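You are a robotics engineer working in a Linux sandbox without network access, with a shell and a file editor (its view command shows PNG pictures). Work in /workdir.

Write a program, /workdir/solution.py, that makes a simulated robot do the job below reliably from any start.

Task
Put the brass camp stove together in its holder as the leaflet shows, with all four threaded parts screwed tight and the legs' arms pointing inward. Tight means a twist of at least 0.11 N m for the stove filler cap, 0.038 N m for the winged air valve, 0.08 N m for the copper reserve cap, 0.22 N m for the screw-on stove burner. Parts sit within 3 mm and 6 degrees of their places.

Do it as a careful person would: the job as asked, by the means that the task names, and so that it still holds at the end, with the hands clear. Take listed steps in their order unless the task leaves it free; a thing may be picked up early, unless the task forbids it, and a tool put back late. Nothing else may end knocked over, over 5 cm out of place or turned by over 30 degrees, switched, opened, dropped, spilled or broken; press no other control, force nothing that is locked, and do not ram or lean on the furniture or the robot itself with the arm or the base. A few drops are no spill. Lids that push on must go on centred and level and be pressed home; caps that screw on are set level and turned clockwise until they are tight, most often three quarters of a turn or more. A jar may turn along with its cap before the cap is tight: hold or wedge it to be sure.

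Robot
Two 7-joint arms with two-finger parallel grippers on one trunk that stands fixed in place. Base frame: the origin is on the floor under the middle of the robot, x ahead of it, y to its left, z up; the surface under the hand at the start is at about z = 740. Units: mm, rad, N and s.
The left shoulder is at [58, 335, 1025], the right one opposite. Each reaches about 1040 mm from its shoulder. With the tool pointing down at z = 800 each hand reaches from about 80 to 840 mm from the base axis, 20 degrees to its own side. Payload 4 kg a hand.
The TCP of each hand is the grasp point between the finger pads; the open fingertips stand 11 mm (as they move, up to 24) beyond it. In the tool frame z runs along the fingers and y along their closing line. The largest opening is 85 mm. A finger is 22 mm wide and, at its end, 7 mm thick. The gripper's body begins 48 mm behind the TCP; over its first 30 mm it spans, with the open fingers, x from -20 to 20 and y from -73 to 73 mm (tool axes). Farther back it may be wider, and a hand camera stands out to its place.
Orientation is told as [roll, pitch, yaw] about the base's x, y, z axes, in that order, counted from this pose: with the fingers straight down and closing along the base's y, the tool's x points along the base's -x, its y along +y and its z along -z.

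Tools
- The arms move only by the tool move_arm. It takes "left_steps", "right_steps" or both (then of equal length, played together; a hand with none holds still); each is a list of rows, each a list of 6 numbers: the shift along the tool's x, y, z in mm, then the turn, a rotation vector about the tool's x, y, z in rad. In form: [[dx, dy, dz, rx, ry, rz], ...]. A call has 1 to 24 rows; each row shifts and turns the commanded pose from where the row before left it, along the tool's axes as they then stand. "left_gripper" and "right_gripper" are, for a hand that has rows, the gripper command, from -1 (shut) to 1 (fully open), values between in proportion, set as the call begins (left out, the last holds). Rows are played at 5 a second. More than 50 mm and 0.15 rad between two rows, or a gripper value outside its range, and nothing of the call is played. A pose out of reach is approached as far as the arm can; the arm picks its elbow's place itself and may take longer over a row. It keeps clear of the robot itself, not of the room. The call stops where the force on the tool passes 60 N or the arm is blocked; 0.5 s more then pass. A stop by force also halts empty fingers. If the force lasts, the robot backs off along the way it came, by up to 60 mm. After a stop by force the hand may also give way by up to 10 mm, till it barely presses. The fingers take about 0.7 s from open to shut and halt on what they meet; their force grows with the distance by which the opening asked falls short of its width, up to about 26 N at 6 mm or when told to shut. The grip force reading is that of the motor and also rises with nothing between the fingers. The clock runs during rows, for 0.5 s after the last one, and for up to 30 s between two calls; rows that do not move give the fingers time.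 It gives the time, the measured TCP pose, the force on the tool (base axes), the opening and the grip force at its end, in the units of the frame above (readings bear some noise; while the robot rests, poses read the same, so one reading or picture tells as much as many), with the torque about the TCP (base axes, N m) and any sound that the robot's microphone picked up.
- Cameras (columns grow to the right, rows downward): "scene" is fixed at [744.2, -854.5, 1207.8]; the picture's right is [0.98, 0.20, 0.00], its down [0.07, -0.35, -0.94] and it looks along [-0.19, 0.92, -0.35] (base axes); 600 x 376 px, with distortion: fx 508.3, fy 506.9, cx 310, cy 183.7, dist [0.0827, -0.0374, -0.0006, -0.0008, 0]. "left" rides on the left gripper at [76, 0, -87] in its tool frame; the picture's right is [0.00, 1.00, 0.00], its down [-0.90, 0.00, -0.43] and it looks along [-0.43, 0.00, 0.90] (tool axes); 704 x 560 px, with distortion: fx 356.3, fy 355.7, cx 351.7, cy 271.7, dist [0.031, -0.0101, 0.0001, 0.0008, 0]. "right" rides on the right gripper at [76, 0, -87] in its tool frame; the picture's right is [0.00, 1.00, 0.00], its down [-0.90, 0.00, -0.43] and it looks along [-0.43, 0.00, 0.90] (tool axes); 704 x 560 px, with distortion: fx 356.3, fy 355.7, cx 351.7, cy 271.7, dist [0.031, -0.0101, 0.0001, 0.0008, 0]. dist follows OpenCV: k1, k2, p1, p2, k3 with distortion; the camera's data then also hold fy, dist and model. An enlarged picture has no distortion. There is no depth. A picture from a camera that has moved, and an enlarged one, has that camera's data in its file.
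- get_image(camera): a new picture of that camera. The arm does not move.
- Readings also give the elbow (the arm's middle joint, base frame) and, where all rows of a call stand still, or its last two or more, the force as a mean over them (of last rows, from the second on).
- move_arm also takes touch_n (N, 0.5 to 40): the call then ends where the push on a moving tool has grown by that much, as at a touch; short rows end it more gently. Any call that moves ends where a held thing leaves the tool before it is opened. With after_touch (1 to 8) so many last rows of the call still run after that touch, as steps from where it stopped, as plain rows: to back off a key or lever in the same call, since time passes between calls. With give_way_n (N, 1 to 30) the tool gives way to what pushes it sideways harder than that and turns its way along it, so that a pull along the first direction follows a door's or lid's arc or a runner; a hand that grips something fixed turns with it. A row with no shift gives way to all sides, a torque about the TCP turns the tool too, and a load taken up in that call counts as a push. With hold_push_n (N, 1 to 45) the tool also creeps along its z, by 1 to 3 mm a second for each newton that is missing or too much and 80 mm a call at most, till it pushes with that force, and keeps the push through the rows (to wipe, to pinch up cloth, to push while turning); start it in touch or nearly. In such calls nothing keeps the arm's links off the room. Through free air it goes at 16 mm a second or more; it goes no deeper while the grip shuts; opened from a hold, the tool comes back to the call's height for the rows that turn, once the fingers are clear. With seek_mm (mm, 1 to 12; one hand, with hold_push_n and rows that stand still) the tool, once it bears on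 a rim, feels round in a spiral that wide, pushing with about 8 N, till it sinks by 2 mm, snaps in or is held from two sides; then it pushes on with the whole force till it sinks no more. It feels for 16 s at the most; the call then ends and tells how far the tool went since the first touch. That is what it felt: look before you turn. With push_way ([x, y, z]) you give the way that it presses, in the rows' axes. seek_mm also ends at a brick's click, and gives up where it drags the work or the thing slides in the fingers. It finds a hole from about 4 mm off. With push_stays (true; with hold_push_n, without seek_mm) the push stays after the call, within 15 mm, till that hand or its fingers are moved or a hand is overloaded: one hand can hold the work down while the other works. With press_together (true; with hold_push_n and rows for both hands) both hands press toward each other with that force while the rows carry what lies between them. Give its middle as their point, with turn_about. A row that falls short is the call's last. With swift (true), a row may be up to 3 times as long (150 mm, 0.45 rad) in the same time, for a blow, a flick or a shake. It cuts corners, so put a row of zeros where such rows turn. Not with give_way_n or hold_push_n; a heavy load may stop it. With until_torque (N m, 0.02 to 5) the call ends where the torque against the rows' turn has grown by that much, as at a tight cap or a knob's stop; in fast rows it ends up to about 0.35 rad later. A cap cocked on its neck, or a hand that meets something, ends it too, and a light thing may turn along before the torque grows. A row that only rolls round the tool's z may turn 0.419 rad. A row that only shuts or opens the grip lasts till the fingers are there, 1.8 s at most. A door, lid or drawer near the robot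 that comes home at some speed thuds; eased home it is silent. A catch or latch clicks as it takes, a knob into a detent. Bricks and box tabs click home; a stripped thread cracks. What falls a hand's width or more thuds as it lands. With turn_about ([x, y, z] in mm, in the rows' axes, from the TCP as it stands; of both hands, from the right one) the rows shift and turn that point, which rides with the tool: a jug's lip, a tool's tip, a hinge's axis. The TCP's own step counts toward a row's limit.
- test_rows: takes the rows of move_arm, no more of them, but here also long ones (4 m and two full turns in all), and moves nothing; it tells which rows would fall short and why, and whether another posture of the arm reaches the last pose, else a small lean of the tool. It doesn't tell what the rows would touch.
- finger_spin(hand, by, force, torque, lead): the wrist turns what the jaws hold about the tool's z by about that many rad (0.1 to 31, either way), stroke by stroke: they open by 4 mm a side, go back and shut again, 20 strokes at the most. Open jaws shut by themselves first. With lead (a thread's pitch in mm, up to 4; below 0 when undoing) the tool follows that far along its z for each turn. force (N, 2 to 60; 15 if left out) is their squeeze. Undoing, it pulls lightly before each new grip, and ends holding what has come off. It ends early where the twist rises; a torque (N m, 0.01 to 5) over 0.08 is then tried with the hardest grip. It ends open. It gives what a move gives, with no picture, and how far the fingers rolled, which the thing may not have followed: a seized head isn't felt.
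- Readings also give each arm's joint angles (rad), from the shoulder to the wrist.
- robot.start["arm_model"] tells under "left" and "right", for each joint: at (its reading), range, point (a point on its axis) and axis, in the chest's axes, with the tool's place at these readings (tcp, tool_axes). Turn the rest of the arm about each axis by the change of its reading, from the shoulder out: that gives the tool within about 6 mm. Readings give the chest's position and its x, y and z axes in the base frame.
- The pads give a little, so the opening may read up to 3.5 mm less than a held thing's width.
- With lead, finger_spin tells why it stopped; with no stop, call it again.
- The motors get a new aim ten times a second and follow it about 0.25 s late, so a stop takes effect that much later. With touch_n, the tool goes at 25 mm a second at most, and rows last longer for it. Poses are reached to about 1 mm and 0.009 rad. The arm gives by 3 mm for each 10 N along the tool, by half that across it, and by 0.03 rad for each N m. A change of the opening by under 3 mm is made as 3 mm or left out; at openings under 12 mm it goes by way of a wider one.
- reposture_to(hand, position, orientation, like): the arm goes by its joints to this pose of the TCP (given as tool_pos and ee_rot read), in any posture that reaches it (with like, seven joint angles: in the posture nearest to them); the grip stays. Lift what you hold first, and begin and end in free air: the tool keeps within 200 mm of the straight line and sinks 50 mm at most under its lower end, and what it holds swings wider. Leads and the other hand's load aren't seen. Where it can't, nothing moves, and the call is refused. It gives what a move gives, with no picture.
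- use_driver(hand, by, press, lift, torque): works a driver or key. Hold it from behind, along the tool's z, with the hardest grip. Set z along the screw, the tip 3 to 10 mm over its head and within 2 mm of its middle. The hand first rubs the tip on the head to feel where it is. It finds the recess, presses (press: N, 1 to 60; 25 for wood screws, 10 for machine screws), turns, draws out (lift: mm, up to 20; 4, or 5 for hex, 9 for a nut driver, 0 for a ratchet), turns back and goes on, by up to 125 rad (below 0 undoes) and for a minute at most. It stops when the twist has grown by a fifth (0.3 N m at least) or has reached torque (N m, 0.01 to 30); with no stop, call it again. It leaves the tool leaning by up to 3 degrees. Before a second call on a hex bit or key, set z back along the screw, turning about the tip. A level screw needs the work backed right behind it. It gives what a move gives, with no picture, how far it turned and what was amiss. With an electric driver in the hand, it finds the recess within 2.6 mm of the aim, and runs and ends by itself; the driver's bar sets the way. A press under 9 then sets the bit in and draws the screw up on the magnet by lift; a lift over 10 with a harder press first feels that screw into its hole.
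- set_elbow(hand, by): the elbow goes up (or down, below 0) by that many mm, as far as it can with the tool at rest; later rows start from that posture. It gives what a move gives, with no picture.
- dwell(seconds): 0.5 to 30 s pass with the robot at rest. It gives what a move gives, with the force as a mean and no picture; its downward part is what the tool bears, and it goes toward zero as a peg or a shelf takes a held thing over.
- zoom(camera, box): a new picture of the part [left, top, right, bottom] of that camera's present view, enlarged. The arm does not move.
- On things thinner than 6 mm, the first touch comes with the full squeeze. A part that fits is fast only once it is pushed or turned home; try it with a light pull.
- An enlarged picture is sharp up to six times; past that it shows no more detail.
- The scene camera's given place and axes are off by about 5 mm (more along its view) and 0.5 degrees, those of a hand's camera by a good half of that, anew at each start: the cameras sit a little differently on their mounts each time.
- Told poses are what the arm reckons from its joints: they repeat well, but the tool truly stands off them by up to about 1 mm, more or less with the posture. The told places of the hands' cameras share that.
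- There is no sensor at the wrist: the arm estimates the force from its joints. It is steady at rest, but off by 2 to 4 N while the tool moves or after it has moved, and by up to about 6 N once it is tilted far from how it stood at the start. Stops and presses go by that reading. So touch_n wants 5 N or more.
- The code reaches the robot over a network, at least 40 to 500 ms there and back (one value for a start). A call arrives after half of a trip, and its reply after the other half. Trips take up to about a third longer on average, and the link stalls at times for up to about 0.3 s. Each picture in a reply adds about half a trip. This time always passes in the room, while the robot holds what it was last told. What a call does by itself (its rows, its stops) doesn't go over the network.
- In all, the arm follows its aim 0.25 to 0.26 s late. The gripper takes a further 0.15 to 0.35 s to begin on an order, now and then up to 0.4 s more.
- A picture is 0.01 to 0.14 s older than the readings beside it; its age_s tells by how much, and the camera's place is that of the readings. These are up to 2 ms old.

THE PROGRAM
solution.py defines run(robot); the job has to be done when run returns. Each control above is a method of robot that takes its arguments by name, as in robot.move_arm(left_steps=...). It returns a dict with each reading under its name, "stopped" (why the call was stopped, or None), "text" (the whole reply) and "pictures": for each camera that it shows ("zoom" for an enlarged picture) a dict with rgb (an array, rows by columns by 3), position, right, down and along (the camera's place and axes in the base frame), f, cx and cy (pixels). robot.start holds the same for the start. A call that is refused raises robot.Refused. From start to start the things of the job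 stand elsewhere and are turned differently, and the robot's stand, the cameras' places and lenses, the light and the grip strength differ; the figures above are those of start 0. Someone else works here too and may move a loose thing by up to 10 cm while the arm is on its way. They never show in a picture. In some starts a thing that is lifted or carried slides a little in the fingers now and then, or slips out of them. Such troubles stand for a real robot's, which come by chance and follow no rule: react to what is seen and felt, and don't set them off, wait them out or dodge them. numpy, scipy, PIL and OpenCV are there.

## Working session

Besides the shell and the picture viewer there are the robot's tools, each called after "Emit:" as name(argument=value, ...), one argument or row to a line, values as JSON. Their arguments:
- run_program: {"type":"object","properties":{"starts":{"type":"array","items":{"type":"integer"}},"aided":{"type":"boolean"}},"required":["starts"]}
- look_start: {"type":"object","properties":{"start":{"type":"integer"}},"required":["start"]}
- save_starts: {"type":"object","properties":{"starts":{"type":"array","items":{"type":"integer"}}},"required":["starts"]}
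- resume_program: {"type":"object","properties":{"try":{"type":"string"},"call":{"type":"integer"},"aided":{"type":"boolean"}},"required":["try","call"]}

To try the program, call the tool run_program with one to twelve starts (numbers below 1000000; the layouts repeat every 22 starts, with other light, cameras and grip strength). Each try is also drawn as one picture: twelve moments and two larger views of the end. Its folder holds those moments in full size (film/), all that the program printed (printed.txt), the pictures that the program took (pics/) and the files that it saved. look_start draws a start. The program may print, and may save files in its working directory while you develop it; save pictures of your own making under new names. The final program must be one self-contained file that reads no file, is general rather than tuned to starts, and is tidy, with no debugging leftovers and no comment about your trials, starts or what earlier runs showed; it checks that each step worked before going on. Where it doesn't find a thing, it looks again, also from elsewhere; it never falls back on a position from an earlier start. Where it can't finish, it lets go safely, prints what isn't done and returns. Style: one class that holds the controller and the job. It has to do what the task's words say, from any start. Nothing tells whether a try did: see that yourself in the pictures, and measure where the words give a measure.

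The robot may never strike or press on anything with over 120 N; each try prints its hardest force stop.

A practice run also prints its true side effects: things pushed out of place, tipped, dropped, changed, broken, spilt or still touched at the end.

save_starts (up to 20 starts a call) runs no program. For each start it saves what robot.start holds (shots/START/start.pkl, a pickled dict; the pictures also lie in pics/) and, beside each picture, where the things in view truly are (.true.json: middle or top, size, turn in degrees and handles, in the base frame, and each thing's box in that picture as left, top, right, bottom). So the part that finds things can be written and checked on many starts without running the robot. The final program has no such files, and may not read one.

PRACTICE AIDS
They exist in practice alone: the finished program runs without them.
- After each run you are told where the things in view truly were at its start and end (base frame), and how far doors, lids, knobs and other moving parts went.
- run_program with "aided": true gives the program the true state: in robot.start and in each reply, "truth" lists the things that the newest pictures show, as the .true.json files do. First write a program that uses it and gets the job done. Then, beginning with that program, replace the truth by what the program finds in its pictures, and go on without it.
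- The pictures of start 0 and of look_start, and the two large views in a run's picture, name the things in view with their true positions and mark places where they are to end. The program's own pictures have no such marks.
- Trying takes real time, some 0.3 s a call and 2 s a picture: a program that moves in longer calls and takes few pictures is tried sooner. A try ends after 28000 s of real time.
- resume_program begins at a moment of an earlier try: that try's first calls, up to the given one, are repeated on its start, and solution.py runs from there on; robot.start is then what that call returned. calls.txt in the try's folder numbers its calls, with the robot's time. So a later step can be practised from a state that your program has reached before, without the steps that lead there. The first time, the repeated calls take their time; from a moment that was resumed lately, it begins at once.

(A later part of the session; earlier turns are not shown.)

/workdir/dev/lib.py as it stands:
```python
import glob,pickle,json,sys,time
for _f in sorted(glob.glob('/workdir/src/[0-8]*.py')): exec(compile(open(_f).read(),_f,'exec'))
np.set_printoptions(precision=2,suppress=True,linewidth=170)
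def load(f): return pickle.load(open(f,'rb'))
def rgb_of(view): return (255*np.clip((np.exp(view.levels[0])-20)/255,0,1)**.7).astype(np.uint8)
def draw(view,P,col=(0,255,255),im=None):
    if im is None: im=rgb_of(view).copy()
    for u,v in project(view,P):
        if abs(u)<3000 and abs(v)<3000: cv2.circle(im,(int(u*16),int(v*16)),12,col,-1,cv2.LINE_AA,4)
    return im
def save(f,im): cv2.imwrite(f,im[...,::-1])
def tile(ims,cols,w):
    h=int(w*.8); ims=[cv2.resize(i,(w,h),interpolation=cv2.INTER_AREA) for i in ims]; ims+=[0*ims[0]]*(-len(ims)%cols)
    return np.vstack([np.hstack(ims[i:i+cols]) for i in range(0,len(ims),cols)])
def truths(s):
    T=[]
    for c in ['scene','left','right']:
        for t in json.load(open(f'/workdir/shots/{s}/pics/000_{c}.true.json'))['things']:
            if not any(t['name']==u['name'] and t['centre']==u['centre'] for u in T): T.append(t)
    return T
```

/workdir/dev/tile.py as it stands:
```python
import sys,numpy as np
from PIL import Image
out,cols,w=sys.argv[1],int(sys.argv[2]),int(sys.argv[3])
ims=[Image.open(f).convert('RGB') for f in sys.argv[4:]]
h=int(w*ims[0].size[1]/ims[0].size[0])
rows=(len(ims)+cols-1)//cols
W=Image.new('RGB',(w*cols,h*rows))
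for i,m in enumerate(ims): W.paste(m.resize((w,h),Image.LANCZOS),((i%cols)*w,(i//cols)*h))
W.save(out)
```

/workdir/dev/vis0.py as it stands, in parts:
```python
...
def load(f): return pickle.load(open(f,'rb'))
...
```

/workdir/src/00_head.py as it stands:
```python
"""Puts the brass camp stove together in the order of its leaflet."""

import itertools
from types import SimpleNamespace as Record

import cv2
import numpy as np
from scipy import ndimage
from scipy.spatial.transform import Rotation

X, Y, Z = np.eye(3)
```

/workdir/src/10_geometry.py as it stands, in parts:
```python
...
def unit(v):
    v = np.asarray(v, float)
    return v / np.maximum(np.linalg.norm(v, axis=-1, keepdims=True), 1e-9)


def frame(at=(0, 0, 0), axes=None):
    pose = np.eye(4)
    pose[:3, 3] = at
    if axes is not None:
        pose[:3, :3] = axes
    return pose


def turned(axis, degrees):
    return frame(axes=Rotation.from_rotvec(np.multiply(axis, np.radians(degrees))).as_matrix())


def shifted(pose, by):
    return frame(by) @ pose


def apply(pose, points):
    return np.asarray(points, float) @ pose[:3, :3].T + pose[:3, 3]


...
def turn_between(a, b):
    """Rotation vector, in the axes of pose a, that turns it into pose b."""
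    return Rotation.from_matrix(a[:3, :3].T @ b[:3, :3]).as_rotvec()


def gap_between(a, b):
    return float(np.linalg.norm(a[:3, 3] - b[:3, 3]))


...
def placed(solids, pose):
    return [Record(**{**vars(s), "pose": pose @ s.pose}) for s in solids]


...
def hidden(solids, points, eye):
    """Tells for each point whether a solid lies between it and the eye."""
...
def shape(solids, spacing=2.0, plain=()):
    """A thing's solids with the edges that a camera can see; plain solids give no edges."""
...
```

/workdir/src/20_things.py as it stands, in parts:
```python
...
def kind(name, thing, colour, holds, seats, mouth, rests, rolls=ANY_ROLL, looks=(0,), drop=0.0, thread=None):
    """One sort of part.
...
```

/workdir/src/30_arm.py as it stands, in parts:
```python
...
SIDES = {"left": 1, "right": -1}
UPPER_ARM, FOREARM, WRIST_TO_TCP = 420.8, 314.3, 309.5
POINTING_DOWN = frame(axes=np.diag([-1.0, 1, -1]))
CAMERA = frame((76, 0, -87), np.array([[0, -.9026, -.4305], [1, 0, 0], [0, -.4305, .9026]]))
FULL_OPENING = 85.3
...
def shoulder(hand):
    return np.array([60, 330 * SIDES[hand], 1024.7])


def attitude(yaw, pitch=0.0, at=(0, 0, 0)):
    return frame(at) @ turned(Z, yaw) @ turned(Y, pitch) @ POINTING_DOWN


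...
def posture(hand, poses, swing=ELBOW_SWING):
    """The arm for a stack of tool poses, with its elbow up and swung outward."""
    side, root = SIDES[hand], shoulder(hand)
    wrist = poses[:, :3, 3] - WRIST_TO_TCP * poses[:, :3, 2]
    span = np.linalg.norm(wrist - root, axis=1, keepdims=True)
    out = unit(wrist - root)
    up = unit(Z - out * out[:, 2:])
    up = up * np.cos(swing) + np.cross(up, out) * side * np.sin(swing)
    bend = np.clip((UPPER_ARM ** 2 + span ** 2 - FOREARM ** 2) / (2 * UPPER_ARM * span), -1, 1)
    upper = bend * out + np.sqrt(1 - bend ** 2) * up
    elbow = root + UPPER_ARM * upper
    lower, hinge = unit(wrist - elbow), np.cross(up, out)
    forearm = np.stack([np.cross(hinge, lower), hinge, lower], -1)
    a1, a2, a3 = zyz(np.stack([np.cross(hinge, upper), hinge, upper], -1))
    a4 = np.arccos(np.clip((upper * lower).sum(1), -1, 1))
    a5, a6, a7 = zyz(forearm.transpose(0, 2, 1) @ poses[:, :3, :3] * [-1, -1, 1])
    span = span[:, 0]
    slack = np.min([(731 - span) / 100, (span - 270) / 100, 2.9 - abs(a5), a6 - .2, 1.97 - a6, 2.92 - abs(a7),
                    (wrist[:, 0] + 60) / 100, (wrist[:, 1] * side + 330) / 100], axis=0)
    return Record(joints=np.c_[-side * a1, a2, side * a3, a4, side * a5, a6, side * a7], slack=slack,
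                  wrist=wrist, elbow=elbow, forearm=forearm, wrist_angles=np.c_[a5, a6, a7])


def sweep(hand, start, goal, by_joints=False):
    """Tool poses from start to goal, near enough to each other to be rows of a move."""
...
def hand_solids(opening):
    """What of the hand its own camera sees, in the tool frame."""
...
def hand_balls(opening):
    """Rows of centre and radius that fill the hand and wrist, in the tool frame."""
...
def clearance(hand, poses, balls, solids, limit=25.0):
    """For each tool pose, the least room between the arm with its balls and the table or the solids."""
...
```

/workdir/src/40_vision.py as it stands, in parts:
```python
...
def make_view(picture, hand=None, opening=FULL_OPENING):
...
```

```bash
cd /workdir; ls; ls runs; ls runs/00[1-6]*/ | head -120; python3 -c "
import json
d=json.load(open('shots/0/pics/000_scene.true.json'))
print(d.keys())
for t in d['things']: print(t)
"; cat dev/vis0.py; cat /tmp/t1.py
```

```text
dev
pics
runs
shots
solution.py
src
start0
002_start0
004_start0
005_start0
006_start0
007_start0
008_start10
009_start10
runs/002_start0/:
calls.txt
film
film.png
pics
printed.txt
solution.py
z0.png
z1.png
z2.png
z3.png
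z4.png
z5.png
z6.png

runs/004_start0/:
calls.txt
film
film.png
lf.pkl
lf.png
lf1.pkl
lf1.png
lf10.pkl
lf10.png
lf11.pkl
lf11.png
lf12.pkl
lf12.png
lf2.pkl
lf2.png
lf3.pkl
lf3.png
lf4.pkl
lf4.png
lf5.pkl
lf5.png
lf6.pkl
lf6.png
lf7.pkl
lf7.png
lf8.pkl
lf8.png
lf9.pkl
lf9.png
pics
printed.txt
solution.py

runs/005_start0/:
body_a.pkl
body_a.png
body_a_z.pkl
body_a_z.png
body_b.pkl
body_b.png
body_b_z.pkl
body_b_z.png
body_top.pkl
body_top.png
body_top_z.pkl
body_top_z.png
bur_a.pkl
bur_a.png
bur_b.pkl
bur_b.png
bur_top.pkl
bur_top.png
calls.txt
cop_a.pkl
cop_a.png
cop_top.pkl
cop_top.png
cup_a.pkl
cup_a.png
cup_b.pkl
cup_b.png
cup_top.pkl
cup_top.png
fil_a.pkl
fil_a.png
fil_b.pkl
fil_b.png
fil_top.pkl
fil_top.png
film
film.png
in_a.pkl
in_a.png
in_top.pkl
in_top.png
leg_a.pkl
leg_a.png
leg_top.pkl
leg_top.png
out_a.pkl
out_a.png
out_top.pkl
out_top.png
pics
printed.txt
ring_a.pkl
ring_a.png
ring_top.pkl
ring_top.png
solution.py
val_a.pkl
val_a.png
val_top.pkl
val_top.png
ws_a.pkl
ws_a.png

runs/006_start0/:
calls.txt
film
film.png
grip_a.pkl
grip_a.png
grip_b.pkl
dict_keys(['time_s', 'things'])
{'name': 'spirit cup', 'centre': [523.0, -96.0, 746.0], 'size': [48.0, 48.0, 12.0], 'yaw': -8.0, 'tilt': 0, 'foot_top_z': [740.0, 752.0], 'box': [258, 264, 286, 282]}
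{'name': 'inner flame cap', 'centre': [821.0, 16.0, 750.0], 'size': [20.0, 20.0, 18.0], 'yaw': -40.0, 'tilt': 90, 'foot_top_z': [738.0, 762.0], 'box': [436, 252, 451, 265]}
{'name': 'black outer flame cap', 'centre': [906.0, -68.0, 755.0], 'size': [30.0, 30.0, 24.0], 'yaw': -75.0, 'tilt': 89, 'foot_top_z': [733.0, 776.0], 'box': [490, 276, 511, 295]}
{'name': 'stove windshield', 'centre': [414.0, 151.0, 787.0], 'size': [58.0, 57.0, 70.0], 'yaw': -41.0, 'tilt': 0, 'foot_top_z': [752.0, 822.0], 'box': [241, 177, 268, 216]}
{'name': 'stove leg', 'centre': [364.0, 110.0, 820.0], 'size': [36.0, 7.0, 137.0], 'yaw': -131.0, 'tilt': 2, 'foot_top_z': [751.0, 889.0], 'box': [218, 158, 233, 211]}
{'name': 'stove leg', 'centre': [402.0, 77.0, 820.0], 'size': [36.0, 7.0, 137.0], 'yaw': -131.0, 'tilt': 2, 'foot_top_z': [751.0, 889.0], 'box': [229, 163, 245, 218]}
{'name': 'stove leg', 'centre': [439.0, 44.0, 820.0], 'size': [36.0, 7.0, 137.0], 'yaw': -131.0, 'tilt': 2, 'foot_top_z': [751.0, 889.0], 'box': [241, 170, 258, 227]}
{'name': 'iron pot ring', 'centre': [526.0, 218.0, 768.0], 'size': [127.0, 127.0, 13.0], 'yaw': -41.0, 'tilt': 0, 'foot_top_z': [762.0, 775.0], 'box': [283, 186, 337, 210]}
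{'name': 'stove filler cap', 'centre': [513.0, -177.0, 751.0], 'size': [26.0, 26.0, 22.0], 'yaw': -140.0, 'tilt': 0, 'foot_top_z': [740.0, 762.0], 'box': [244, 289, 261, 306]}
{'name': 'winged air valve', 'centre': [703.0, 121.0, 746.0], 'size': [25.0, 13.0, 21.0], 'yaw': -3.0, 'tilt': 114, 'foot_top_z': [736.0, 756.0], 'box': [377, 224, 389, 235]}
{'name': 'copper reserve cap', 'centre': [831.0, -43.0, 761.0], 'size': [23.0, 23.0, 18.0], 'yaw': 127.0, 'tilt': 0, 'foot_top_z': [752.0, 770.0], 'box': [445, 261, 460, 277]}
{'name': 'screw-on stove burner', 'centre': [587.0, -255.0, 758.0], 'size': [38.0, 38.0, 54.0], 'yaw': -78.0, 'tilt': 72, 'foot_top_z': [729.0, 786.0], 'box': [269, 307, 297, 347]}
{'name': 'stove frame board', 'centre': [467.0, 150.0, 756.0], 'size': [160.0, 330.0, 32.0], 'yaw': -41.0, 'tilt': 0, 'foot_top_z': [740.0, 772.0], 'box': [194, 187, 357, 252]}
{'name': 'brass stove body', 'centre': [610.0, 22.0, 796.0], 'size': [153.0, 142.0, 94.0], 'yaw': -45.0, 'tilt': 0, 'foot_top_z': [749.0, 843.0], 'box': [290, 200, 374, 261]}
{'name': 'stove leaflet', 'centre': [794.0, 253.0, 873.0], 'size': [420.0, 193.0, 265.0], 'yaw': -50.0, 'tilt': 0, 'foot_top_z': [740.0, 1005.0], 'box': [343, 79, 542, 261]}
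{'name': 'stove burner board', 'centre': [731.0, -118.0, 751.0], 'size': [150.0, 270.0, 23.0], 'yaw': -45.0, 'tilt': 0, 'foot_top_z': [740.0, 763.0], 'box': [297, 251, 484, 353]}
import pickle,sys
exec(open('/workdir/src/00_head.py').read()); exec(open('/workdir/src/10_geometry.py').read())
np.set_printoptions(precision=2,suppress=True,linewidth=160)
def load(f): return pickle.load(open(f,'rb'))
def make_view(p,mount=np.eye(4)):
    u,_,v=np.linalg.svd(np.c_[p['right'],p['down'],p['along']])
    pyr=[cv2.GaussianBlur(np.log(p['rgb'].astype(np.float32)+20),(0,0),.6)]
    for _ in range(4): pyr.append(cv2.pyrDown(pyr[-1]))
    return Record(pose=frame(p['position'],u@v)@mount,f=np.array([p['f'],p.get('fy',p['f'])]),c=np.array([p['cx'],p['cy']]),k=p.get('dist',(0,0))[:2],rgb=p['rgb'],pyr=pyr,size=np.array(p['rgb'].shape[1::-1]))
def project(view,pts):
    c=(pts-view.pose[:3,3])@view.pose[:3,:3]; n=c[...,:2]/np.maximum(c[...,2:],1); r=np.minimum((n*n).sum(-1,keepdims=True),2)
    return n*(1+view.k[0]*r+view.k[1]*r*r)*view.f+view.c
def edge_hits(view,P,M,step,half=7):
    eye=view.pose[:3,3]; T=np.cross(unit(eye-P),M)
    px=np.median((P-eye)@view.pose[:3,2])/view.f[0]; step=max(step,.7*px)
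    level=int(np.clip(np.log2(step/px)+.3,0,4))
    k=np.arange(-half-3,half+4)
    uv=project(view,P); du=project(view,P+M*step)-uv; dv=project(view,P+T*step)-uv
    g=((uv[:,None,None]+k[:,None,None]*du[:,None,None]+np.arange(-2,3)[:,None]*dv[:,None,None])/2**level).astype(np.float32).reshape(len(P),-1,2)
    val=cv2.remap(view.pyr[level],g,None,cv2.INTER_LINEAR,borderMode=cv2.BORDER_REPLICATE).reshape(len(P),len(k),5,3).mean(2)
    s=np.linalg.norm(val[:,2:]-val[:,:-2],axis=-1)
    a,b,c=s[:,1:-3],s[:,2:-2],s[:,3:-1]
    peak=(b>=a)&(b>c); rise=np.maximum(b-np.maximum(np.minimum(s[:,:-4],s[:,4:]),0),0)
    off=(k[3:-3]+np.clip(.5*(a-c)/np.minimum(a-2*b+c,-1e-6),-.5,.5))*step
    return off,peak*rise**2/(rise**2+.06**2),step
def inside(view,P):
    uv=project(view,P); return ((uv>4)&(uv<view.size-5)).all(1)
def draw(view,P,col=(0,255,255),im=None,sc=1):
    if im is None: im=cv2.resize((255*(view.rgb/255.)**.7).astype(np.uint8),None,fx=sc,fy=sc,interpolation=cv2.INTER_CUBIC)
    for u,v in project(view,P): cv2.circle(im,(int(((u+.5)*sc-.5)*16),int(((v+.5)*sc-.5)*16)),12,col,-1,cv2.LINE_AA,4)
    return im
def save(f,im): cv2.imwrite(f,im[...,::-1])
def expo(x): return frame(x[:3],Rotation.from_rotvec(x[3:6]).as_matrix())
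def fit_dims(build,dims,free,groups,steps=(1.2,.8,.8,.5,.5,.3,.3,.2,.2,.15),view_sig=(1.5,.006),pose_sig=(5,5,5,.1,.1,.1),dim_sig=3,verbose=True):
    """groups: list of Record(pose, views, block). Fits named dims, each pose, and each view's own offset."""
    dims=dict(dims); nv=sum(len(g.views) for g in groups); n=len(free)+6*len(groups)+6*nv
    tot=np.zeros(n)
    sig=np.r_[[dim_sig]*len(free),np.concatenate([getattr(g,'sig',pose_sig) for g in groups]),np.tile(np.repeat(view_sig,3),nv)]
    for step in steps:
        th=build(dims); alt=[build({**dims,k:dims[k]+.02}) for k in free]
        J=[];OFF=[];W=[];S=[];iv=0
        for ig,g in enumerate(groups):
            for v in g.views:
                eye=v.pose[:3,3]; P,M=outline(th,g.pose,eye); ok=inside(v,P)&~hidden(getattr(v,'block',[]),P,eye); P,M=P[ok],M[ok]
                if len(P)>3:
                    j=np.zeros((len(P),n))
                    for i,a in enumerate(alt):
                        Q,_=outline(a,g.pose,eye)
                        from scipy.spatial import cKDTree
                        d,ix=cKDTree(Q).query(P); j[:,i]=np.where(d<.06,((Q[ix]-P)*M).sum(1)/.02,0)
                    o=len(free)+6*ig; j[:,o:o+3]=M; j[:,o+3:o+6]=np.cross(P-g.pose[:3,3],M)
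                    o=len(free)+6*len(groups)+6*iv; j[:,o:o+3]=-M; j[:,o+3:o+6]=-np.cross(P-eye,M)
                    off,w,st=edge_hits(v,P,M,step); J.append(j);OFF.append(off);W.append(w);S.append(np.full(len(P),st))
                iv+=1
        J,OFF,W,S=np.vstack(J),np.vstack(OFF),np.vstack(W),np.concatenate(S); x=np.zeros(n)
        for sg in (2.5,2,1.5,1.5,1.2,1.2):
            a=W*np.exp(-.5*((OFF-(J@x)[:,None])/(sg*S[:,None]))**2); t=a.sum(1); y=(a*OFF).sum(1)/(t+1e-9); w=t/(t+.15)/S**2/4
            x=np.linalg.solve(J.T@(J*w[:,None])+np.diag(sig**-2.),J.T@(w*y)-tot/sig**2)
        tot+=x; iv=0
        for i,k in enumerate(free): dims[k]+=x[i]
        for ig,g in enumerate(groups):
            o=len(free)+6*ig; g.pose=frame(g.pose[:3,3]+x[o:o+3],Rotation.from_rotvec(x[o+3:o+6]).as_matrix()@g.pose[:3,:3])
            for v in g.views:
                o=len(free)+6*len(groups)+6*iv; v.pose=frame(v.pose[:3,3]+x[o:o+3],Rotation.from_rotvec(x[o+3:o+6]).as_matrix()@v.pose[:3,:3]); iv+=1
    if verbose: print({k:round(float(dims[k]),2) for k in free},'hit',round(float(np.mean(t>.3)),2),'res',round(float(np.median(abs(y-J@x)[t>.3])),3))
    return dims
exec(open('/workdir/dev/lib.py').read())
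for s in list(range(20))+[22,23,24,25,44,45]:
    st=load(f'shots/{s}/start.pkl'); T={t['name']:t for t in truths(s)}
    views=[make_view(p,None if c=='scene' else c) for c,p in st['pictures'].items()]
    for v in views: v.white=white_of(v)
    t0=time.time()
    xs,ys=np.arange(200,1000,5.),np.arange(-500,500,5.); G=lattice(xs,ys,[BODY_FOOT+55]); num=0;den=.5
    for v in views:
        seen=shows(v,G); num=num+seen*likeness('brass',colours(v,G,4)); den=den+seen
    m=ndimage.uniform_filter((num/den).reshape(len(xs),-1),18); c=G[m.argmax()]; c[2]=BODY_FOOT
    B=T['brass stove body']; tb=frame(B['centre'])@turned(Z,B['yaw'])@frame((-6.1,-6.75,-47))
    both=shape([s_ for s_ in BODY.solids[:17]]+HOLDER.solids[:4],4)
    r=search(both,[frame(c)@turned(Z,a) for a in range(0,360,6)],lattice(spread(30,3),spread(30,3)),views,4,keep=4)
    print(s,c[:2]-tb[:2,3],round(m.max(),2),[(round(x.share,2),(x.pose[:2,3]-tb[:2,3]).round().tolist(),round(heading(x.pose[:3,0])-B['yaw'])) for x in r[:3]],[v.white.round(2).tolist() for v in views][:2],round(time.time()-t0,1))
```

View /workdir/start0/pics/000_scene.png

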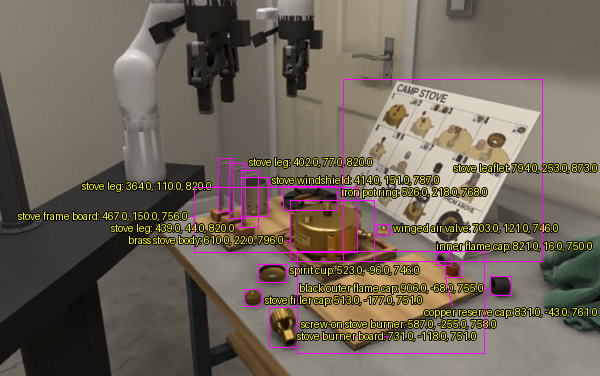

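View /workdir/start0/pics/000_left.png

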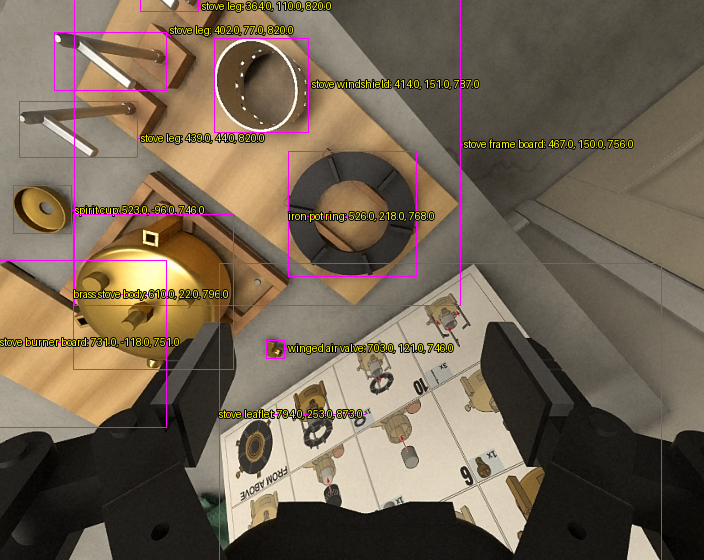

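```bash
cd /workdir; ls runs/006_start0 runs/007_start0 runs/008_start10 | tr '\n' ' '; cd runs/005_start0; python3 ../../dev/tile.py /tmp/a.png 4 400 in_a.png in_top.png out_a.png out_top.png val_a.png val_top.png cop_a.png cop_top.png bur_a.png bur_b.png bur_top.png cup_a.png
```

```text
runs/006_start0: calls.txt film film.png grip_a.pkl grip_a.png grip_b.pkl grip_b.png grip_c.pkl grip_c.png grip_shut.pkl grip_shut.png left0w.pkl left0w.png left0z.pkl left0z.png left1w.pkl left1w.png left1z.pkl left1z.png left2w.pkl left2w.png left2z.pkl left2z.png left3w.pkl left3w.png left3z.pkl left3z.png left4w.pkl left4w.png left4z.pkl left4z.png left5w.pkl left5w.png left5z.pkl left5z.png left6w.pkl left6w.png left6z.pkl left6z.png left7w.pkl left7w.png left7z.pkl left7z.png left8w.pkl left8w.png left8z.pkl left8z.png pics printed.txt right0w.pkl right0w.png right0z.pkl right0z.png right1w.pkl right1w.png right1z.pkl right1z.png right2w.pkl right2w.png right2z.pkl right2z.png right3w.pkl right3w.png right3z.pkl right3z.png right4w.pkl right4w.png right4z.pkl right4z.png right5w.pkl right5w.png right5z.pkl right5z.png right6w.pkl right6w.png right6z.pkl right6z.png right7w.pkl right7w.png right7z.pkl right7z.png right8w.pkl right8w.png right8z.pkl right8z.png solution.py  runs/007_start0: calls.txt film film.png lowa0.pkl lowa0.png lowa1.pkl lowa1.png lowa2.pkl lowa2.png lowd0.pkl lowd0.png lowd1.pkl lowd1.png lowf0.pkl lowf0.png lowf1.pkl lowf1.png lowf2.pkl lowf2.png pics printed.txt solution.py  runs/008_start10: calls.txt done.pkl done.png film film.png held.pkl held.png on.pkl on.png over.pkl over.png pics printed.txt solution.py 
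```

View /tmp/a.png

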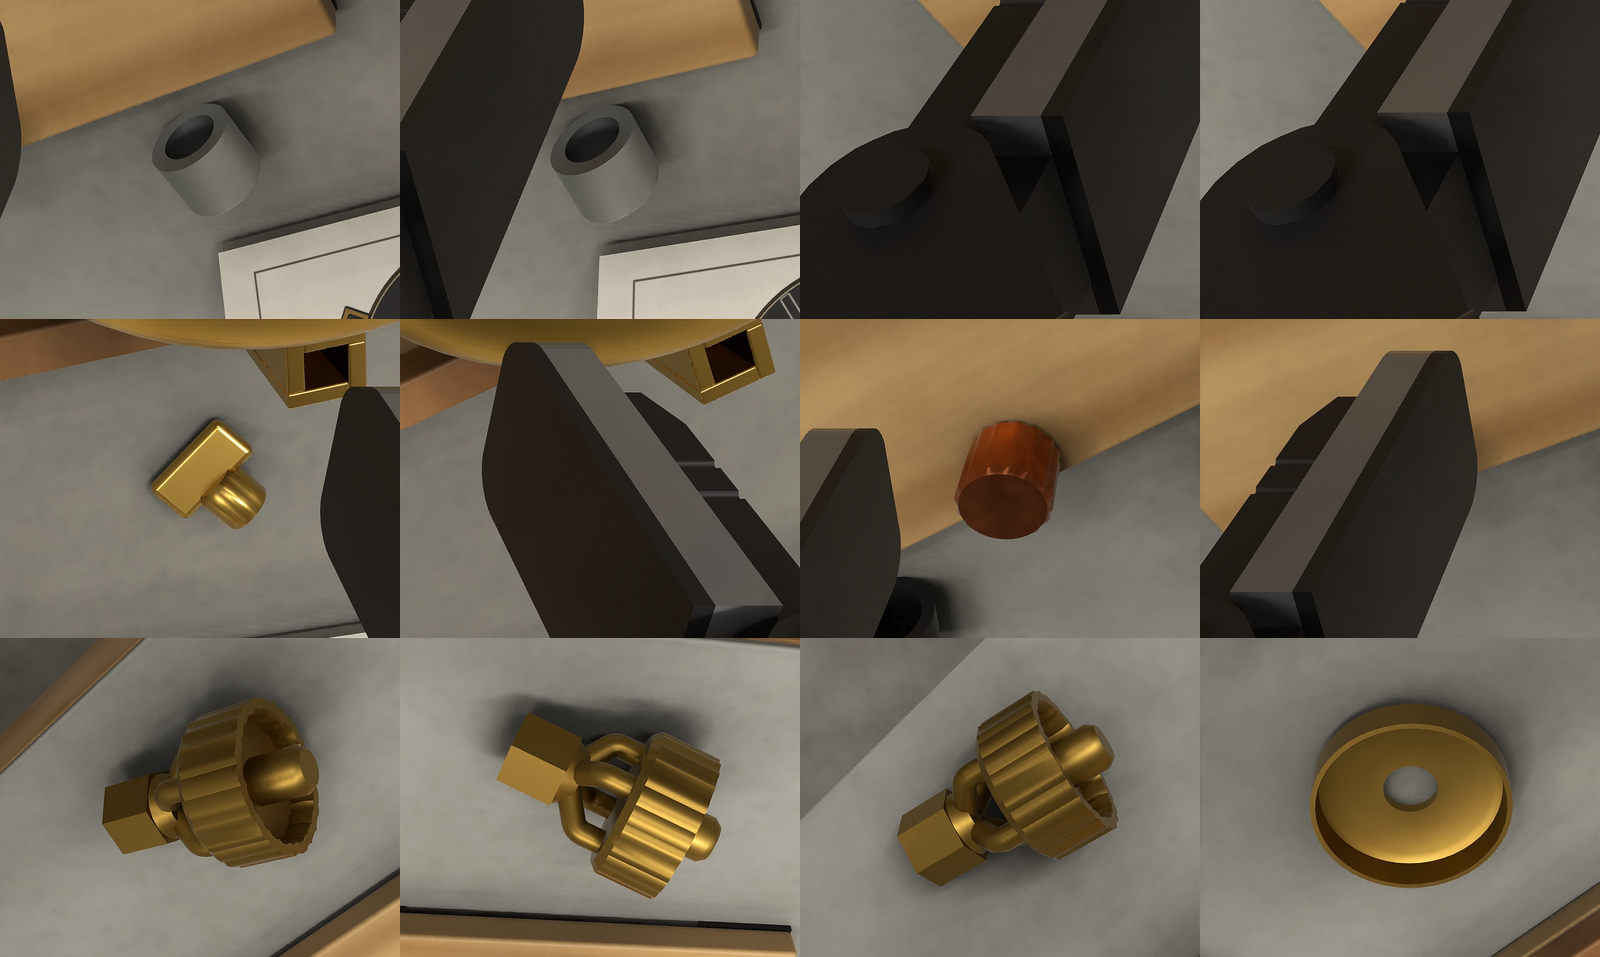

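```bash
cd /workdir; cat > /tmp/t2.py <<'E'
exec(open('/workdir/dev/lib.py').read())
for s in [0,1,2,5,9,17,22]:
    st=load(f'shots/{s}/start.pkl')
    for h in ['left','right']:
        p=st['pictures'][h]; T=frame(st[h+'_tool_pos'],Rotation.from_euler('xyz',st[h+'_ee_rot']).as_matrix())@POINTING_DOWN
        v=make_view(p,h); M=np.linalg.inv(T)@v.told
        print(s,h,st[h+'_tool_pos'],M[:3,3],M[:3,2],p['f'],p['cx'],p['cy'],p['rgb'].shape, st['chest position'] if h=='left' else '')
print(st.keys()); print(st['arm_model']['left'].keys(), st['arm_model']['left'])
p=load('runs/005_start0/in_a.pkl'); print({k:v for k,v in p.items() if k!='rgb'})
for s in range(20):
    B=[t for t in truths(s) if t['name']=='brass stove body'][0]; print(s,B['centre'],B['yaw'],end=' | ')
E
python3 /tmp/t2.py; ls runs/008_start10/pics; cat runs/008_start10/calls.txt | cut -c1-220 | head -30; python3 dev/tile.py /tmp/a.png 4 400 shots/{1,3,5,7,9,11,13,14,16,17,18,19}/pics/000_scene.png
```

```text
0 left [496.9, 219.9, 1018.7] [ 76.5   0.  -87.2] [-0.43 -0.    0.9 ] 356.3 351.7 271.7 (560, 704, 3) [-0.0, -0.0, 1024.7]
0 right [446.3, -108.5, 1052.3] [ 76.5  -1.  -86.8] [-0.43  0.    0.9 ] 356.3 351.7 271.7 (560, 704, 3) 
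1 left [477.0, 261.8, 1032.8] [ 76.03  -0.19 -86.75] [-0.43  0.    0.9 ] 356.3 351.7 271.7 (560, 704, 3) [0.1, -0.0, 1024.8]
1 right [443.9, -117.5, 1077.0] [ 77.1   -0.45 -86.7 ] [-0.43  0.    0.9 ] 356.3 351.7 271.7 (560, 704, 3) 
2 left [451.3, 88.2, 1036.2] [ 76.   -0.1 -86.4] [-0.43 -0.    0.9 ] 356.3 351.7 271.7 (560, 704, 3) [0.0, -0.1, 1024.7]
2 right [390.7, -243.2, 1105.9] [ 76.4    0.77 -87.  ] [-0.43 -0.    0.9 ] 356.3 351.7 271.7 (560, 704, 3) 
5 left [430.3, 161.6, 1053.3] [ 76.2    0.05 -87.3 ] [-0.43 -0.    0.9 ] 356.3 351.7 271.7 (560, 704, 3) [0.0, 0.1, 1024.6]
5 right [491.8, -231.4, 1039.1] [ 76.3    0.73 -87.  ] [-0.43  0.    0.9 ] 356.3 351.7 271.7 (560, 704, 3) 
9 left [464.0, 281.7, 1022.0] [ 76.3   -0.03 -86.9 ] [-0.43  0.    0.9 ] 356.3 351.7 271.7 (560, 704, 3) [-0.0, 0.2, 1024.8]
9 right [510.7, -186.0, 1034.9] [ 76.4   0.9 -86.8] [-0.43 -0.    0.9 ] 356.3 351.7 271.7 (560, 704, 3) 
17 left [402.6, 222.0, 1112.1] [ 76.5  -0.2 -87. ] [-0.43 -0.    0.9 ] 356.3 351.7 271.7 (560, 704, 3) [-0.0, -0.0, 1024.9]
17 right [524.9, -142.2, 1024.1] [ 76.93  -0.3  -87.25] [-0.43  0.    0.9 ] 356.3 351.7 271.7 (560, 704, 3) 
22 left [416.1, 196.6, 1116.0] [ 75.93  -0.2  -87.05] [-0.43 -0.    0.9 ] 356.3 351.7 271.7 (560, 704, 3) [-0.1, -0.1, 1024.8]
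22 right [438.9, -138.1, 1084.2] [ 76.83   0.57 -86.95] [-0.43 -0.    0.9 ] 356.3 351.7 271.7 (560, 704, 3) 
dict_keys(['stopped', 'text', 't', 'left_tool_pos', 'left_ee_rot', 'left_wrist_force', 'left_moment', 'left_finger_gap', 'left_grasp_force', 'left_joint angles', 'left_elbow', 'right_tool_pos', 'right_ee_rot', 'right_wrist_force', 'right_moment', 'right_finger_gap', 'right_grasp_force', 'right_joint angles', 'right_elbow', 'chest position', 'chest axes', 'pictures', 'arm_model'])
dict_keys(['at', 'range', 'point', 'axis', 'slides', 'tcp', 'tool_axes']) {'at': [-0.53477, 0.43092, -1.37148, 1.43361, 0.42307, 1.61199, 2.34258], 'range': [[-3.05433, 3.05433], [-2.19911, 2.19911], [-3.05433, 3.05433], [0.03491, 2.53073], [-3.05433, 3.05433], [-2.04204, 2.04204], [-3.05433, 3.05433]], 'point': [[60.0, 330.0, -128.4], [57.3, 334.6, 0.0], [129.6, 384.9, 191.1], [201.0, 425.7, 384.9], [342.1, 272.6, 396.3], [415.8, 196.7, 400.8], [416.0, 196.5, 233.4]], 'axis': [[0.0, 0.0, -1.0], [-0.5096, 0.8604, 0.0], [0.3594, 0.2129, 0.9086], [0.6654, 0.6242, -0.4095], [0.6973, -0.7155, 0.0423], [0.7161, 0.698, 0.0009], [0.0014, -0.0002, -1.0]], 'slides': [False, False, False, False, False, False, False], 'tcp': [416.2, 196.5, 91.3], 'tool_axes': [[-1.0, -0.0008, -0.0014], [-0.0008, 1.0, -0.0002], [0.0014, -0.0002, -1.0]]}
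{'position': array([636.8, -29.7, 948.2]), 'right': array([-0.39,  0.92,  0.05]), 'down': array([0.83, 0.33, 0.46]), 'along': array([ 0.4 ,  0.22, -0.89]), 'f': 1877.4, 'cx': 649.7, 'cy': -268.7, 'age_s': 0.024}
0 [610.0, 22.0, 796.0] -45.0 | 1 [575.0, 57.0, 796.0] -45.0 | 2 [610.0, -49.0, 796.0] -45.0 | 3 [575.0, 57.0, 796.0] -45.0 | 4 [681.0, 22.0, 796.0] -45.0 | 5 [447.0, -16.0, 796.0] -90.0 | 6 [610.0, 93.0, 796.0] -45.0 | 7 [716.0, 57.0, 796.0] -45.0 | 8 [610.0, 93.0, 796.0] -45.0 | 9 [681.0, 93.0, 796.0] -45.0 | 10 [575.0, 57.0, 796.0] -45.0 | 11 [681.0, -49.0, 796.0] -45.0 | 12 [610.0, 22.0, 796.0] -45.0 | 13 [575.0, 57.0, 796.0] -45.0 | 14 [610.0, -49.0, 796.0] -45.0 | 15 [645.0, 57.0, 796.0] -45.0 | 16 [575.0, 57.0, 796.0] -45.0 | 17 [547.0, -16.0, 796.0] -90.0 | 18 [575.0, 128.0, 796.0] -45.0 | 19 [575.0, 57.0, 796.0] -45.0 | 000_left.json
000_left.png
000_right.json
000_right.png
000_scene.json
000_scene.png
016_zoom.json
016_zoom.png
021_zoom.json
021_zoom.png
026_zoom.json
026_zoom.png
035_zoom.json
035_zoom.png
1 1.6 s move_arm
2 17.4 s reposture_to
3 19.0 s move_arm
4 20.2 s move_arm
5 22.3 s move_arm
6 23.3 s dwell
7 24.4 s move_arm
8 25.6 s move_arm
9 26.8 s move_arm
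10 27.7 s move_arm
11 29.6 s move_arm
12 31.0 s move_arm
13 31.0 s zoom
14 35.9 s reposture_to
15 36.8 s move_arm
16 37.8 s dwell
17 37.9 s zoom
18 40.1 s move_arm
19 41.2 s dwell
20 42.8 s move_arm
21 42.8 s zoom
22 75.6 s finger_spin
23 108.5 s finger_spin
24 141.9 s finger_spin
25 154.3 s finger_spin
26 154.4 s zoom
```

View /tmp/a.png

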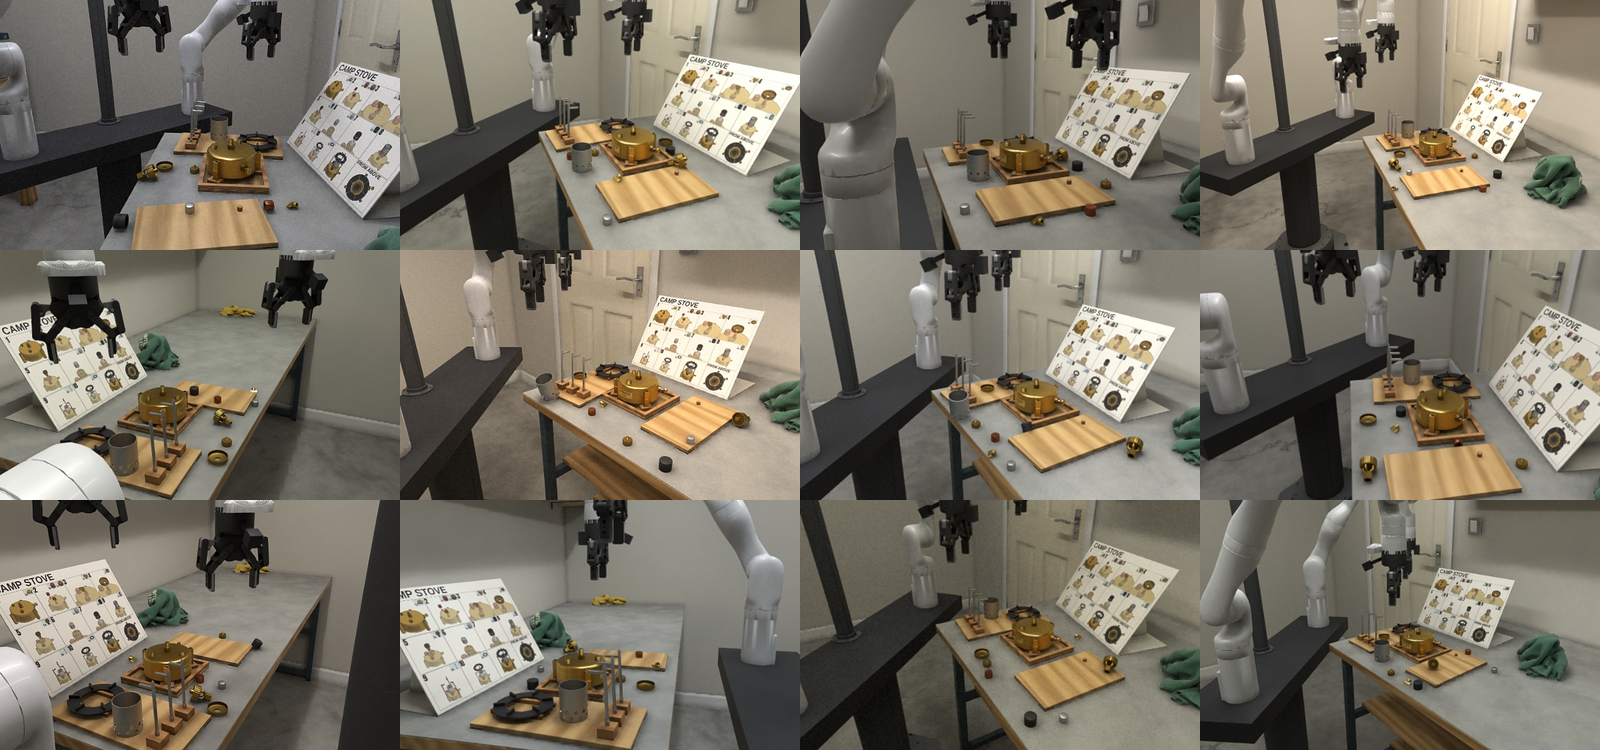

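```bash
cd /workdir; python3 - <<'E'
import re
s=open('src/40_vision.py').read()
old=s[s.index('def make_view'):s.index('def project')]
new='''def make_view(picture, screen=(), mount=np.eye(4)):
    """A picture ready for measuring; screen holds the solids of the hand that took it."""
    u, _, v = np.linalg.svd(np.c_[picture["right"], picture["down"], picture["along"]])
    told = frame(picture["position"], u @ v)
    levels = [cv2.GaussianBlur(np.log(picture["rgb"].astype(np.float32) + 20), (0, 0), .6)]
    for _ in range(4):
        levels.append(cv2.pyrDown(levels[-1]))
    return Record(told=told, pose=told @ mount, levels=levels, maps={}, white=np.zeros(3), screen=screen,
                  f=np.array([picture["f"], picture.get("fy", picture["f"])]),
                  centre=np.array([picture["cx"], picture["cy"]]), bend=picture.get("dist", (0, 0))[:2],
                  size=np.array(picture["rgb"].shape[1::-1]))


'''
open('src/40_vision.py','w').write(s.replace(old,new))
s=open('src/30_arm.py').read()
s=s.replace("(wrist[:, 0] + 60) / 100, (wrist[:, 1] * side + 330) / 100]","(wrist[:, 0] - 150) / 100, (wrist[:, 1] * side + 220) / 100]")
open('src/30_arm.py','w').write(s)
E
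cat > src/50_job.py <<'E'


# ---------------------------------------------------------------- the job

class StoveJob:
    """Works with one arm at a time and keeps track of where everything is.

    A step that goes wrong raises RuntimeError; the part is then looked for and tried again.
    """

    def __init__(self, robot):
        self.robot, self.reply = robot, dict(robot.start)
        self.hand, self.still, self.held = "left", True, None
        self.lenses = {hand: robot.start["pictures"][hand] for hand in SIDES}
        self.mounts = {hand: np.eye(4) for hand in SIDES}
        self.whites = {hand: np.zeros(3) for hand in SIDES}
        self.body, self.fixtures = None, []
        self.parts = [Record(kind=kind, pose=None, seat=None, done=False) for kind in ORDER]

    # ------------------------------------------------------------ moving

    def call(self, control, **arguments):
        try:
            self.reply.update(getattr(self.robot, control)(**arguments))
        except self.robot.Refused as refusal:
            raise RuntimeError(f"{control} was refused: {refusal}") from refusal
        self.still = control in ("dwell", "zoom", "get_image")
        return self.reply["stopped"]

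    def tool(self, hand=None):
        hand = hand or self.hand
        axes = Rotation.from_euler("xyz", self.reply[hand + "_ee_rot"]).as_matrix()
        return frame(self.reply[hand + "_tool_pos"], axes) @ POINTING_DOWN

    def opening(self, hand=None):
        return float(np.clip(self.reply[(hand or self.hand) + "_finger_gap"], 0, FULL_OPENING))

    def play(self, poses, **options):
        """Moves through the poses and tells why the move stopped, if it did."""
        rows = [[float(v) for v in (*(np.linalg.inv(a) @ b)[:3, 3], *turn_between(a, b))]
                for a, b in zip(poses, poses[1:])]
        for first in range(0, len(rows), 24):
            if self.call("move_arm", **{self.hand + "_steps": rows[first:first + 24]}, **options):
                return self.reply["stopped"]
        return None

    def slide(self, goal, **options):
        return self.play(sweep(self.hand, self.tool(), goal), **options)

    def rest(self):
        if not self.still:
            self.call("dwell", seconds=.5)

    def obstacles(self, *but):
        solids = [*self.fixtures, *(placed(BODY.solids, self.body) if self.body is not None else [])]
        for part in self.parts:
            if part.pose is not None and not any(part is other for other in (self.held, *but)):
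                solids += placed(part.kind.shape.solids, part.pose)
        return solids

    def balls(self):
        balls = hand_balls(self.opening())
        return np.vstack([balls, load_balls(self.held.kind, self.held.in_hand)]) if self.held else balls

    def travel(self, goal):
        """Goes to a pose in free air along a way that is clear of everything known."""
        for _ in range(3):
            way = route(self.hand, self.tool(), goal, self.balls(), self.obstacles())
            if way is None:
                raise RuntimeError("no clear way")
            stopped = self.play(way)
            if gap_between(self.tool(), goal) < 4 and np.linalg.norm(turn_between(self.tool(), goal)) < .04:
                return
            self.unwind(stopped)
        raise RuntimeError("the arm did not get there")

    def unwind(self, stopped):
        """Brings an arm that fell short back into the posture that the routes are planned for."""
        high = raised(self.hand, self.tool(), 1080)
        self.play(sweep(self.hand, self.tool(), high))
        goal = parking(self.hand)
        self.call("reposture_to", hand=self.hand, position=goal[:3, 3].tolist(),
                  orientation=Rotation.from_matrix((goal @ POINTING_DOWN)[:3, :3]).as_euler("xyz").tolist(),
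                  like=posture(self.hand, goal[None]).joints[0].tolist())

    def use(self, hand):
        """Parks the other arm and makes this one the working arm."""
        self.hand = next(other for other in SIDES if other != hand)
        if gap_between(self.tool(), parking(self.hand)) > 30:
            self.travel(parking(self.hand))
        self.hand = hand

    # ------------------------------------------------------------ looking

    def snap(self, box):
        self.rest()
        self.call("zoom", camera=self.hand, box=[int(round(v)) for v in box])
        screen = placed(hand_solids(self.opening()), self.tool())
        view = make_view(self.reply["pictures"]["zoom"], screen, self.mounts[self.hand])
        view.white, view.hand = self.whites[self.hand], self.hand
        return view

    def look(self, point, radius):
        """An enlarged picture of what lies within radius of the point."""
        lens, eye = self.lenses[self.hand], self.tool() @ CAMERA @ self.mounts[self.hand]
        p = apply(np.linalg.inv(eye), point)
        size = np.array(lens["rgb"].shape[1::-1])
        half = size * np.clip(radius * lens["f"] / max(p[2], 50) / size[1], 1 / 12, 1 / 2)
        corner = np.clip(p[:2] / max(p[2], 50) * lens["f"] + (lens["cx"], lens["cy"]) - half, 0, size - 2 * half)
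        return self.snap([*corner, *(corner + 2 * half)])

    def look_round(self, points, radius, backs, count, but=(), lowest=0):
        """Pictures of the points from several sides."""
        views, obstacles = [], self.obstacles(*but)
        poses = standpoints(self.hand, points.mean(0), backs, self.balls(), self.obstacles(), lowest)
        for pose in pick_standpoints(poses, self.tool(), points, obstacles, count):
            self.travel(pose)
            views.append(self.look(points.mean(0), radius))
        return views

    def overview(self, hand):
        """Pictures of this hand's half of the table from high up."""
        self.use(hand)
        width, height = self.lenses[hand]["rgb"].shape[1::-1]
        views = []
        for x, pitch in ((350, 0), (560, 0), (700, -18)):
            self.travel(attitude(0, pitch, (x, 20 + 170 * SIDES[hand], 1060)))
            views += [self.snap([left * width, 0, (left + .57) * width, .57 * height]) for left in (0, .43)]
        return views
E
cat >> src/30_arm.py <<'E'


def load_balls(kind, in_hand):
    points = kind.shape.points[::max(1, len(kind.shape.points) // 120)]
    return np.c_[apply(in_hand, points), np.zeros(len(points))]


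def parking(hand):
    return attitude(0, 0, (320, 440 * SIDES[hand], 1100))


def raised(hand, pose, height):
    """The pose lifted to this height and drawn back as far as the arm's reach demands."""
    pose = shifted(pose, Z * max(0, height - pose[2, 3]))
    out = pose[:3, 3] - WRIST_TO_TCP * pose[:3, 2] - shoulder(hand)
    over = np.linalg.norm(out[:2]) - np.sqrt(max(722 ** 2 - out[2] ** 2, 1))
    return shifted(pose, -unit(out * [1, 1, 0]) * max(over, 0))


def route(hand, start, goal, balls, solids):
    """Poses from start to goal that keep the arm in reach and clear of the solids, or None."""
    ends = np.array([start, goal])
    room = min(14, clearance(hand, ends, balls, solids).min() - .5)
    slack = min(0, posture(hand, ends).slack.min() - .05)
    ways = [[start, goal]] + [[start, raised(hand, start, height), raised(hand, goal, height), goal]
                              for height in (860, 920, 990, 1070)]
    ways += [[*way[:2], attitude(yaw, 0, (470, 150 * SIDES[hand], 1070)), *way[2:]]
             for way in ways[2::2] for yaw in (0, 90, 180, 270)]
    for way, by_joints in itertools.product(ways, (False, True)):
        legs = [sweep(hand, a, b, by_joints and np.linalg.norm(turn_between(a, b)) > .3)
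                for a, b in zip(way, way[1:]) if not np.allclose(a, b)] or [ends]
        poses = np.concatenate(legs)
        arm = posture(hand, poses)
        if arm.slack.min() > slack and np.abs(np.diff(arm.wrist_angles, axis=0)).max() < .25 \
                and clearance(hand, poses, balls, solids).min() > room:
            return [start] + [pose for leg in legs for pose in (*leg[2:-1:2], leg[-1])]
    return None


def effort(poses, start):
    """About how many seconds it takes to get to each pose."""
    turns = Rotation.from_matrix(start[:3, :3].T @ poses[:, :3, :3]).magnitude()
    return np.maximum(np.linalg.norm(poses[:, :3, 3] - start[:3, 3], axis=1) / 220, turns / .65)


def standpoints(hand, point, backs, balls, solids, lowest):
    """Free tool poses that point at the point from these distances."""
    leans = [np.eye(4)] + [turned(Z, at) @ turned(Y, tilt) @ turned(Z, -at)
                           for tilt in (20, 40) for at in range(0, 360, 45)]
    poses = np.array([frame(point) @ lean @ attitude(yaw) @ frame((0, 0, -back))
                      for lean in leans for yaw in range(0, 360, 30) for back in backs])
    poses = poses[(posture(hand, poses).slack > .15) & (poses[:, 2, 3] > lowest)]
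    return poses[clearance(hand, poses, balls, solids) > 20] if len(poses) else poses


def pick_standpoints(poses, start, points, solids, count):
    """Some of the poses, near each other, from which the points show from different sides."""
    if not len(poses):
        return []
    eyes = (poses @ CAMERA)[:, :3, 3]
    sights = unit(eyes - points.mean(0))
    rays = np.repeat(eyes, len(points), 0)
    covered = hidden(solids, np.tile(points, (len(eyes), 1)), rays).reshape(len(eyes), -1).mean(1)
    cost = 30 * covered + 25 * np.maximum(.72 - sights[:, 2], 0) + np.linalg.norm(eyes - points.mean(0), axis=1) / 60
    apart, chosen = np.full(len(poses), .85), []
    for _ in range(count):
        best = np.argmin(cost + effort(poses, chosen[-1] if chosen else start) - 16 * apart)
        chosen.append(poses[best])
        apart = np.minimum(apart, np.linalg.norm(sights - sights[best], axis=1))
    return chosen
E
cat > /tmp/t3.py <<'E'
exec(open('/workdir/dev/lib.py').read())
for h in SIDES:
    P=np.array([parking(h)]+[attitude(0,p,(x,20+170*SIDES[h],1060)) for x,p in ((350,0),(560,0),(700,-18))])
    a=posture(h,P); print(h,a.slack,a.joints)
    for x,y in zip(P,np.roll(P,-1,0)):
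        t=time.time(); r=route(h,x,y,hand_balls(85),[]); print(len(r) if r else None,round(time.time()-t,3),end='; ')
    print()
E
python3 /tmp/t3.py
```

```text
left [-0.08  0.5   0.23  0.21] [[-2.22  0.2  -2.05  1.75  0.18  1.48 -3.  ]
 [-0.81  0.2  -1.49  1.77  0.21  1.36  2.42]
 [ 0.01  0.54 -0.5   1.13  0.25  1.52  2.69]
 [ 0.06  0.66 -0.43  0.97  0.39  1.27  2.71]]
45 0.011; 6 0.002; 5 0.003; 48 0.007; 
right [-0.08  0.6   0.3   0.27] [[-2.22  0.2  -2.05  1.75  0.18  1.48 -3.  ]
 [-0.51  0.22 -1.28  1.72  0.21  1.36  2.32]
 [ 0.11  0.57 -0.47  1.08  0.25  1.54  2.62]
 [ 0.14  0.69 -0.42  0.91  0.4   1.3   2.65]]
50 0.013; 6 0.002; 5 0.002; 48 0.004; 
```

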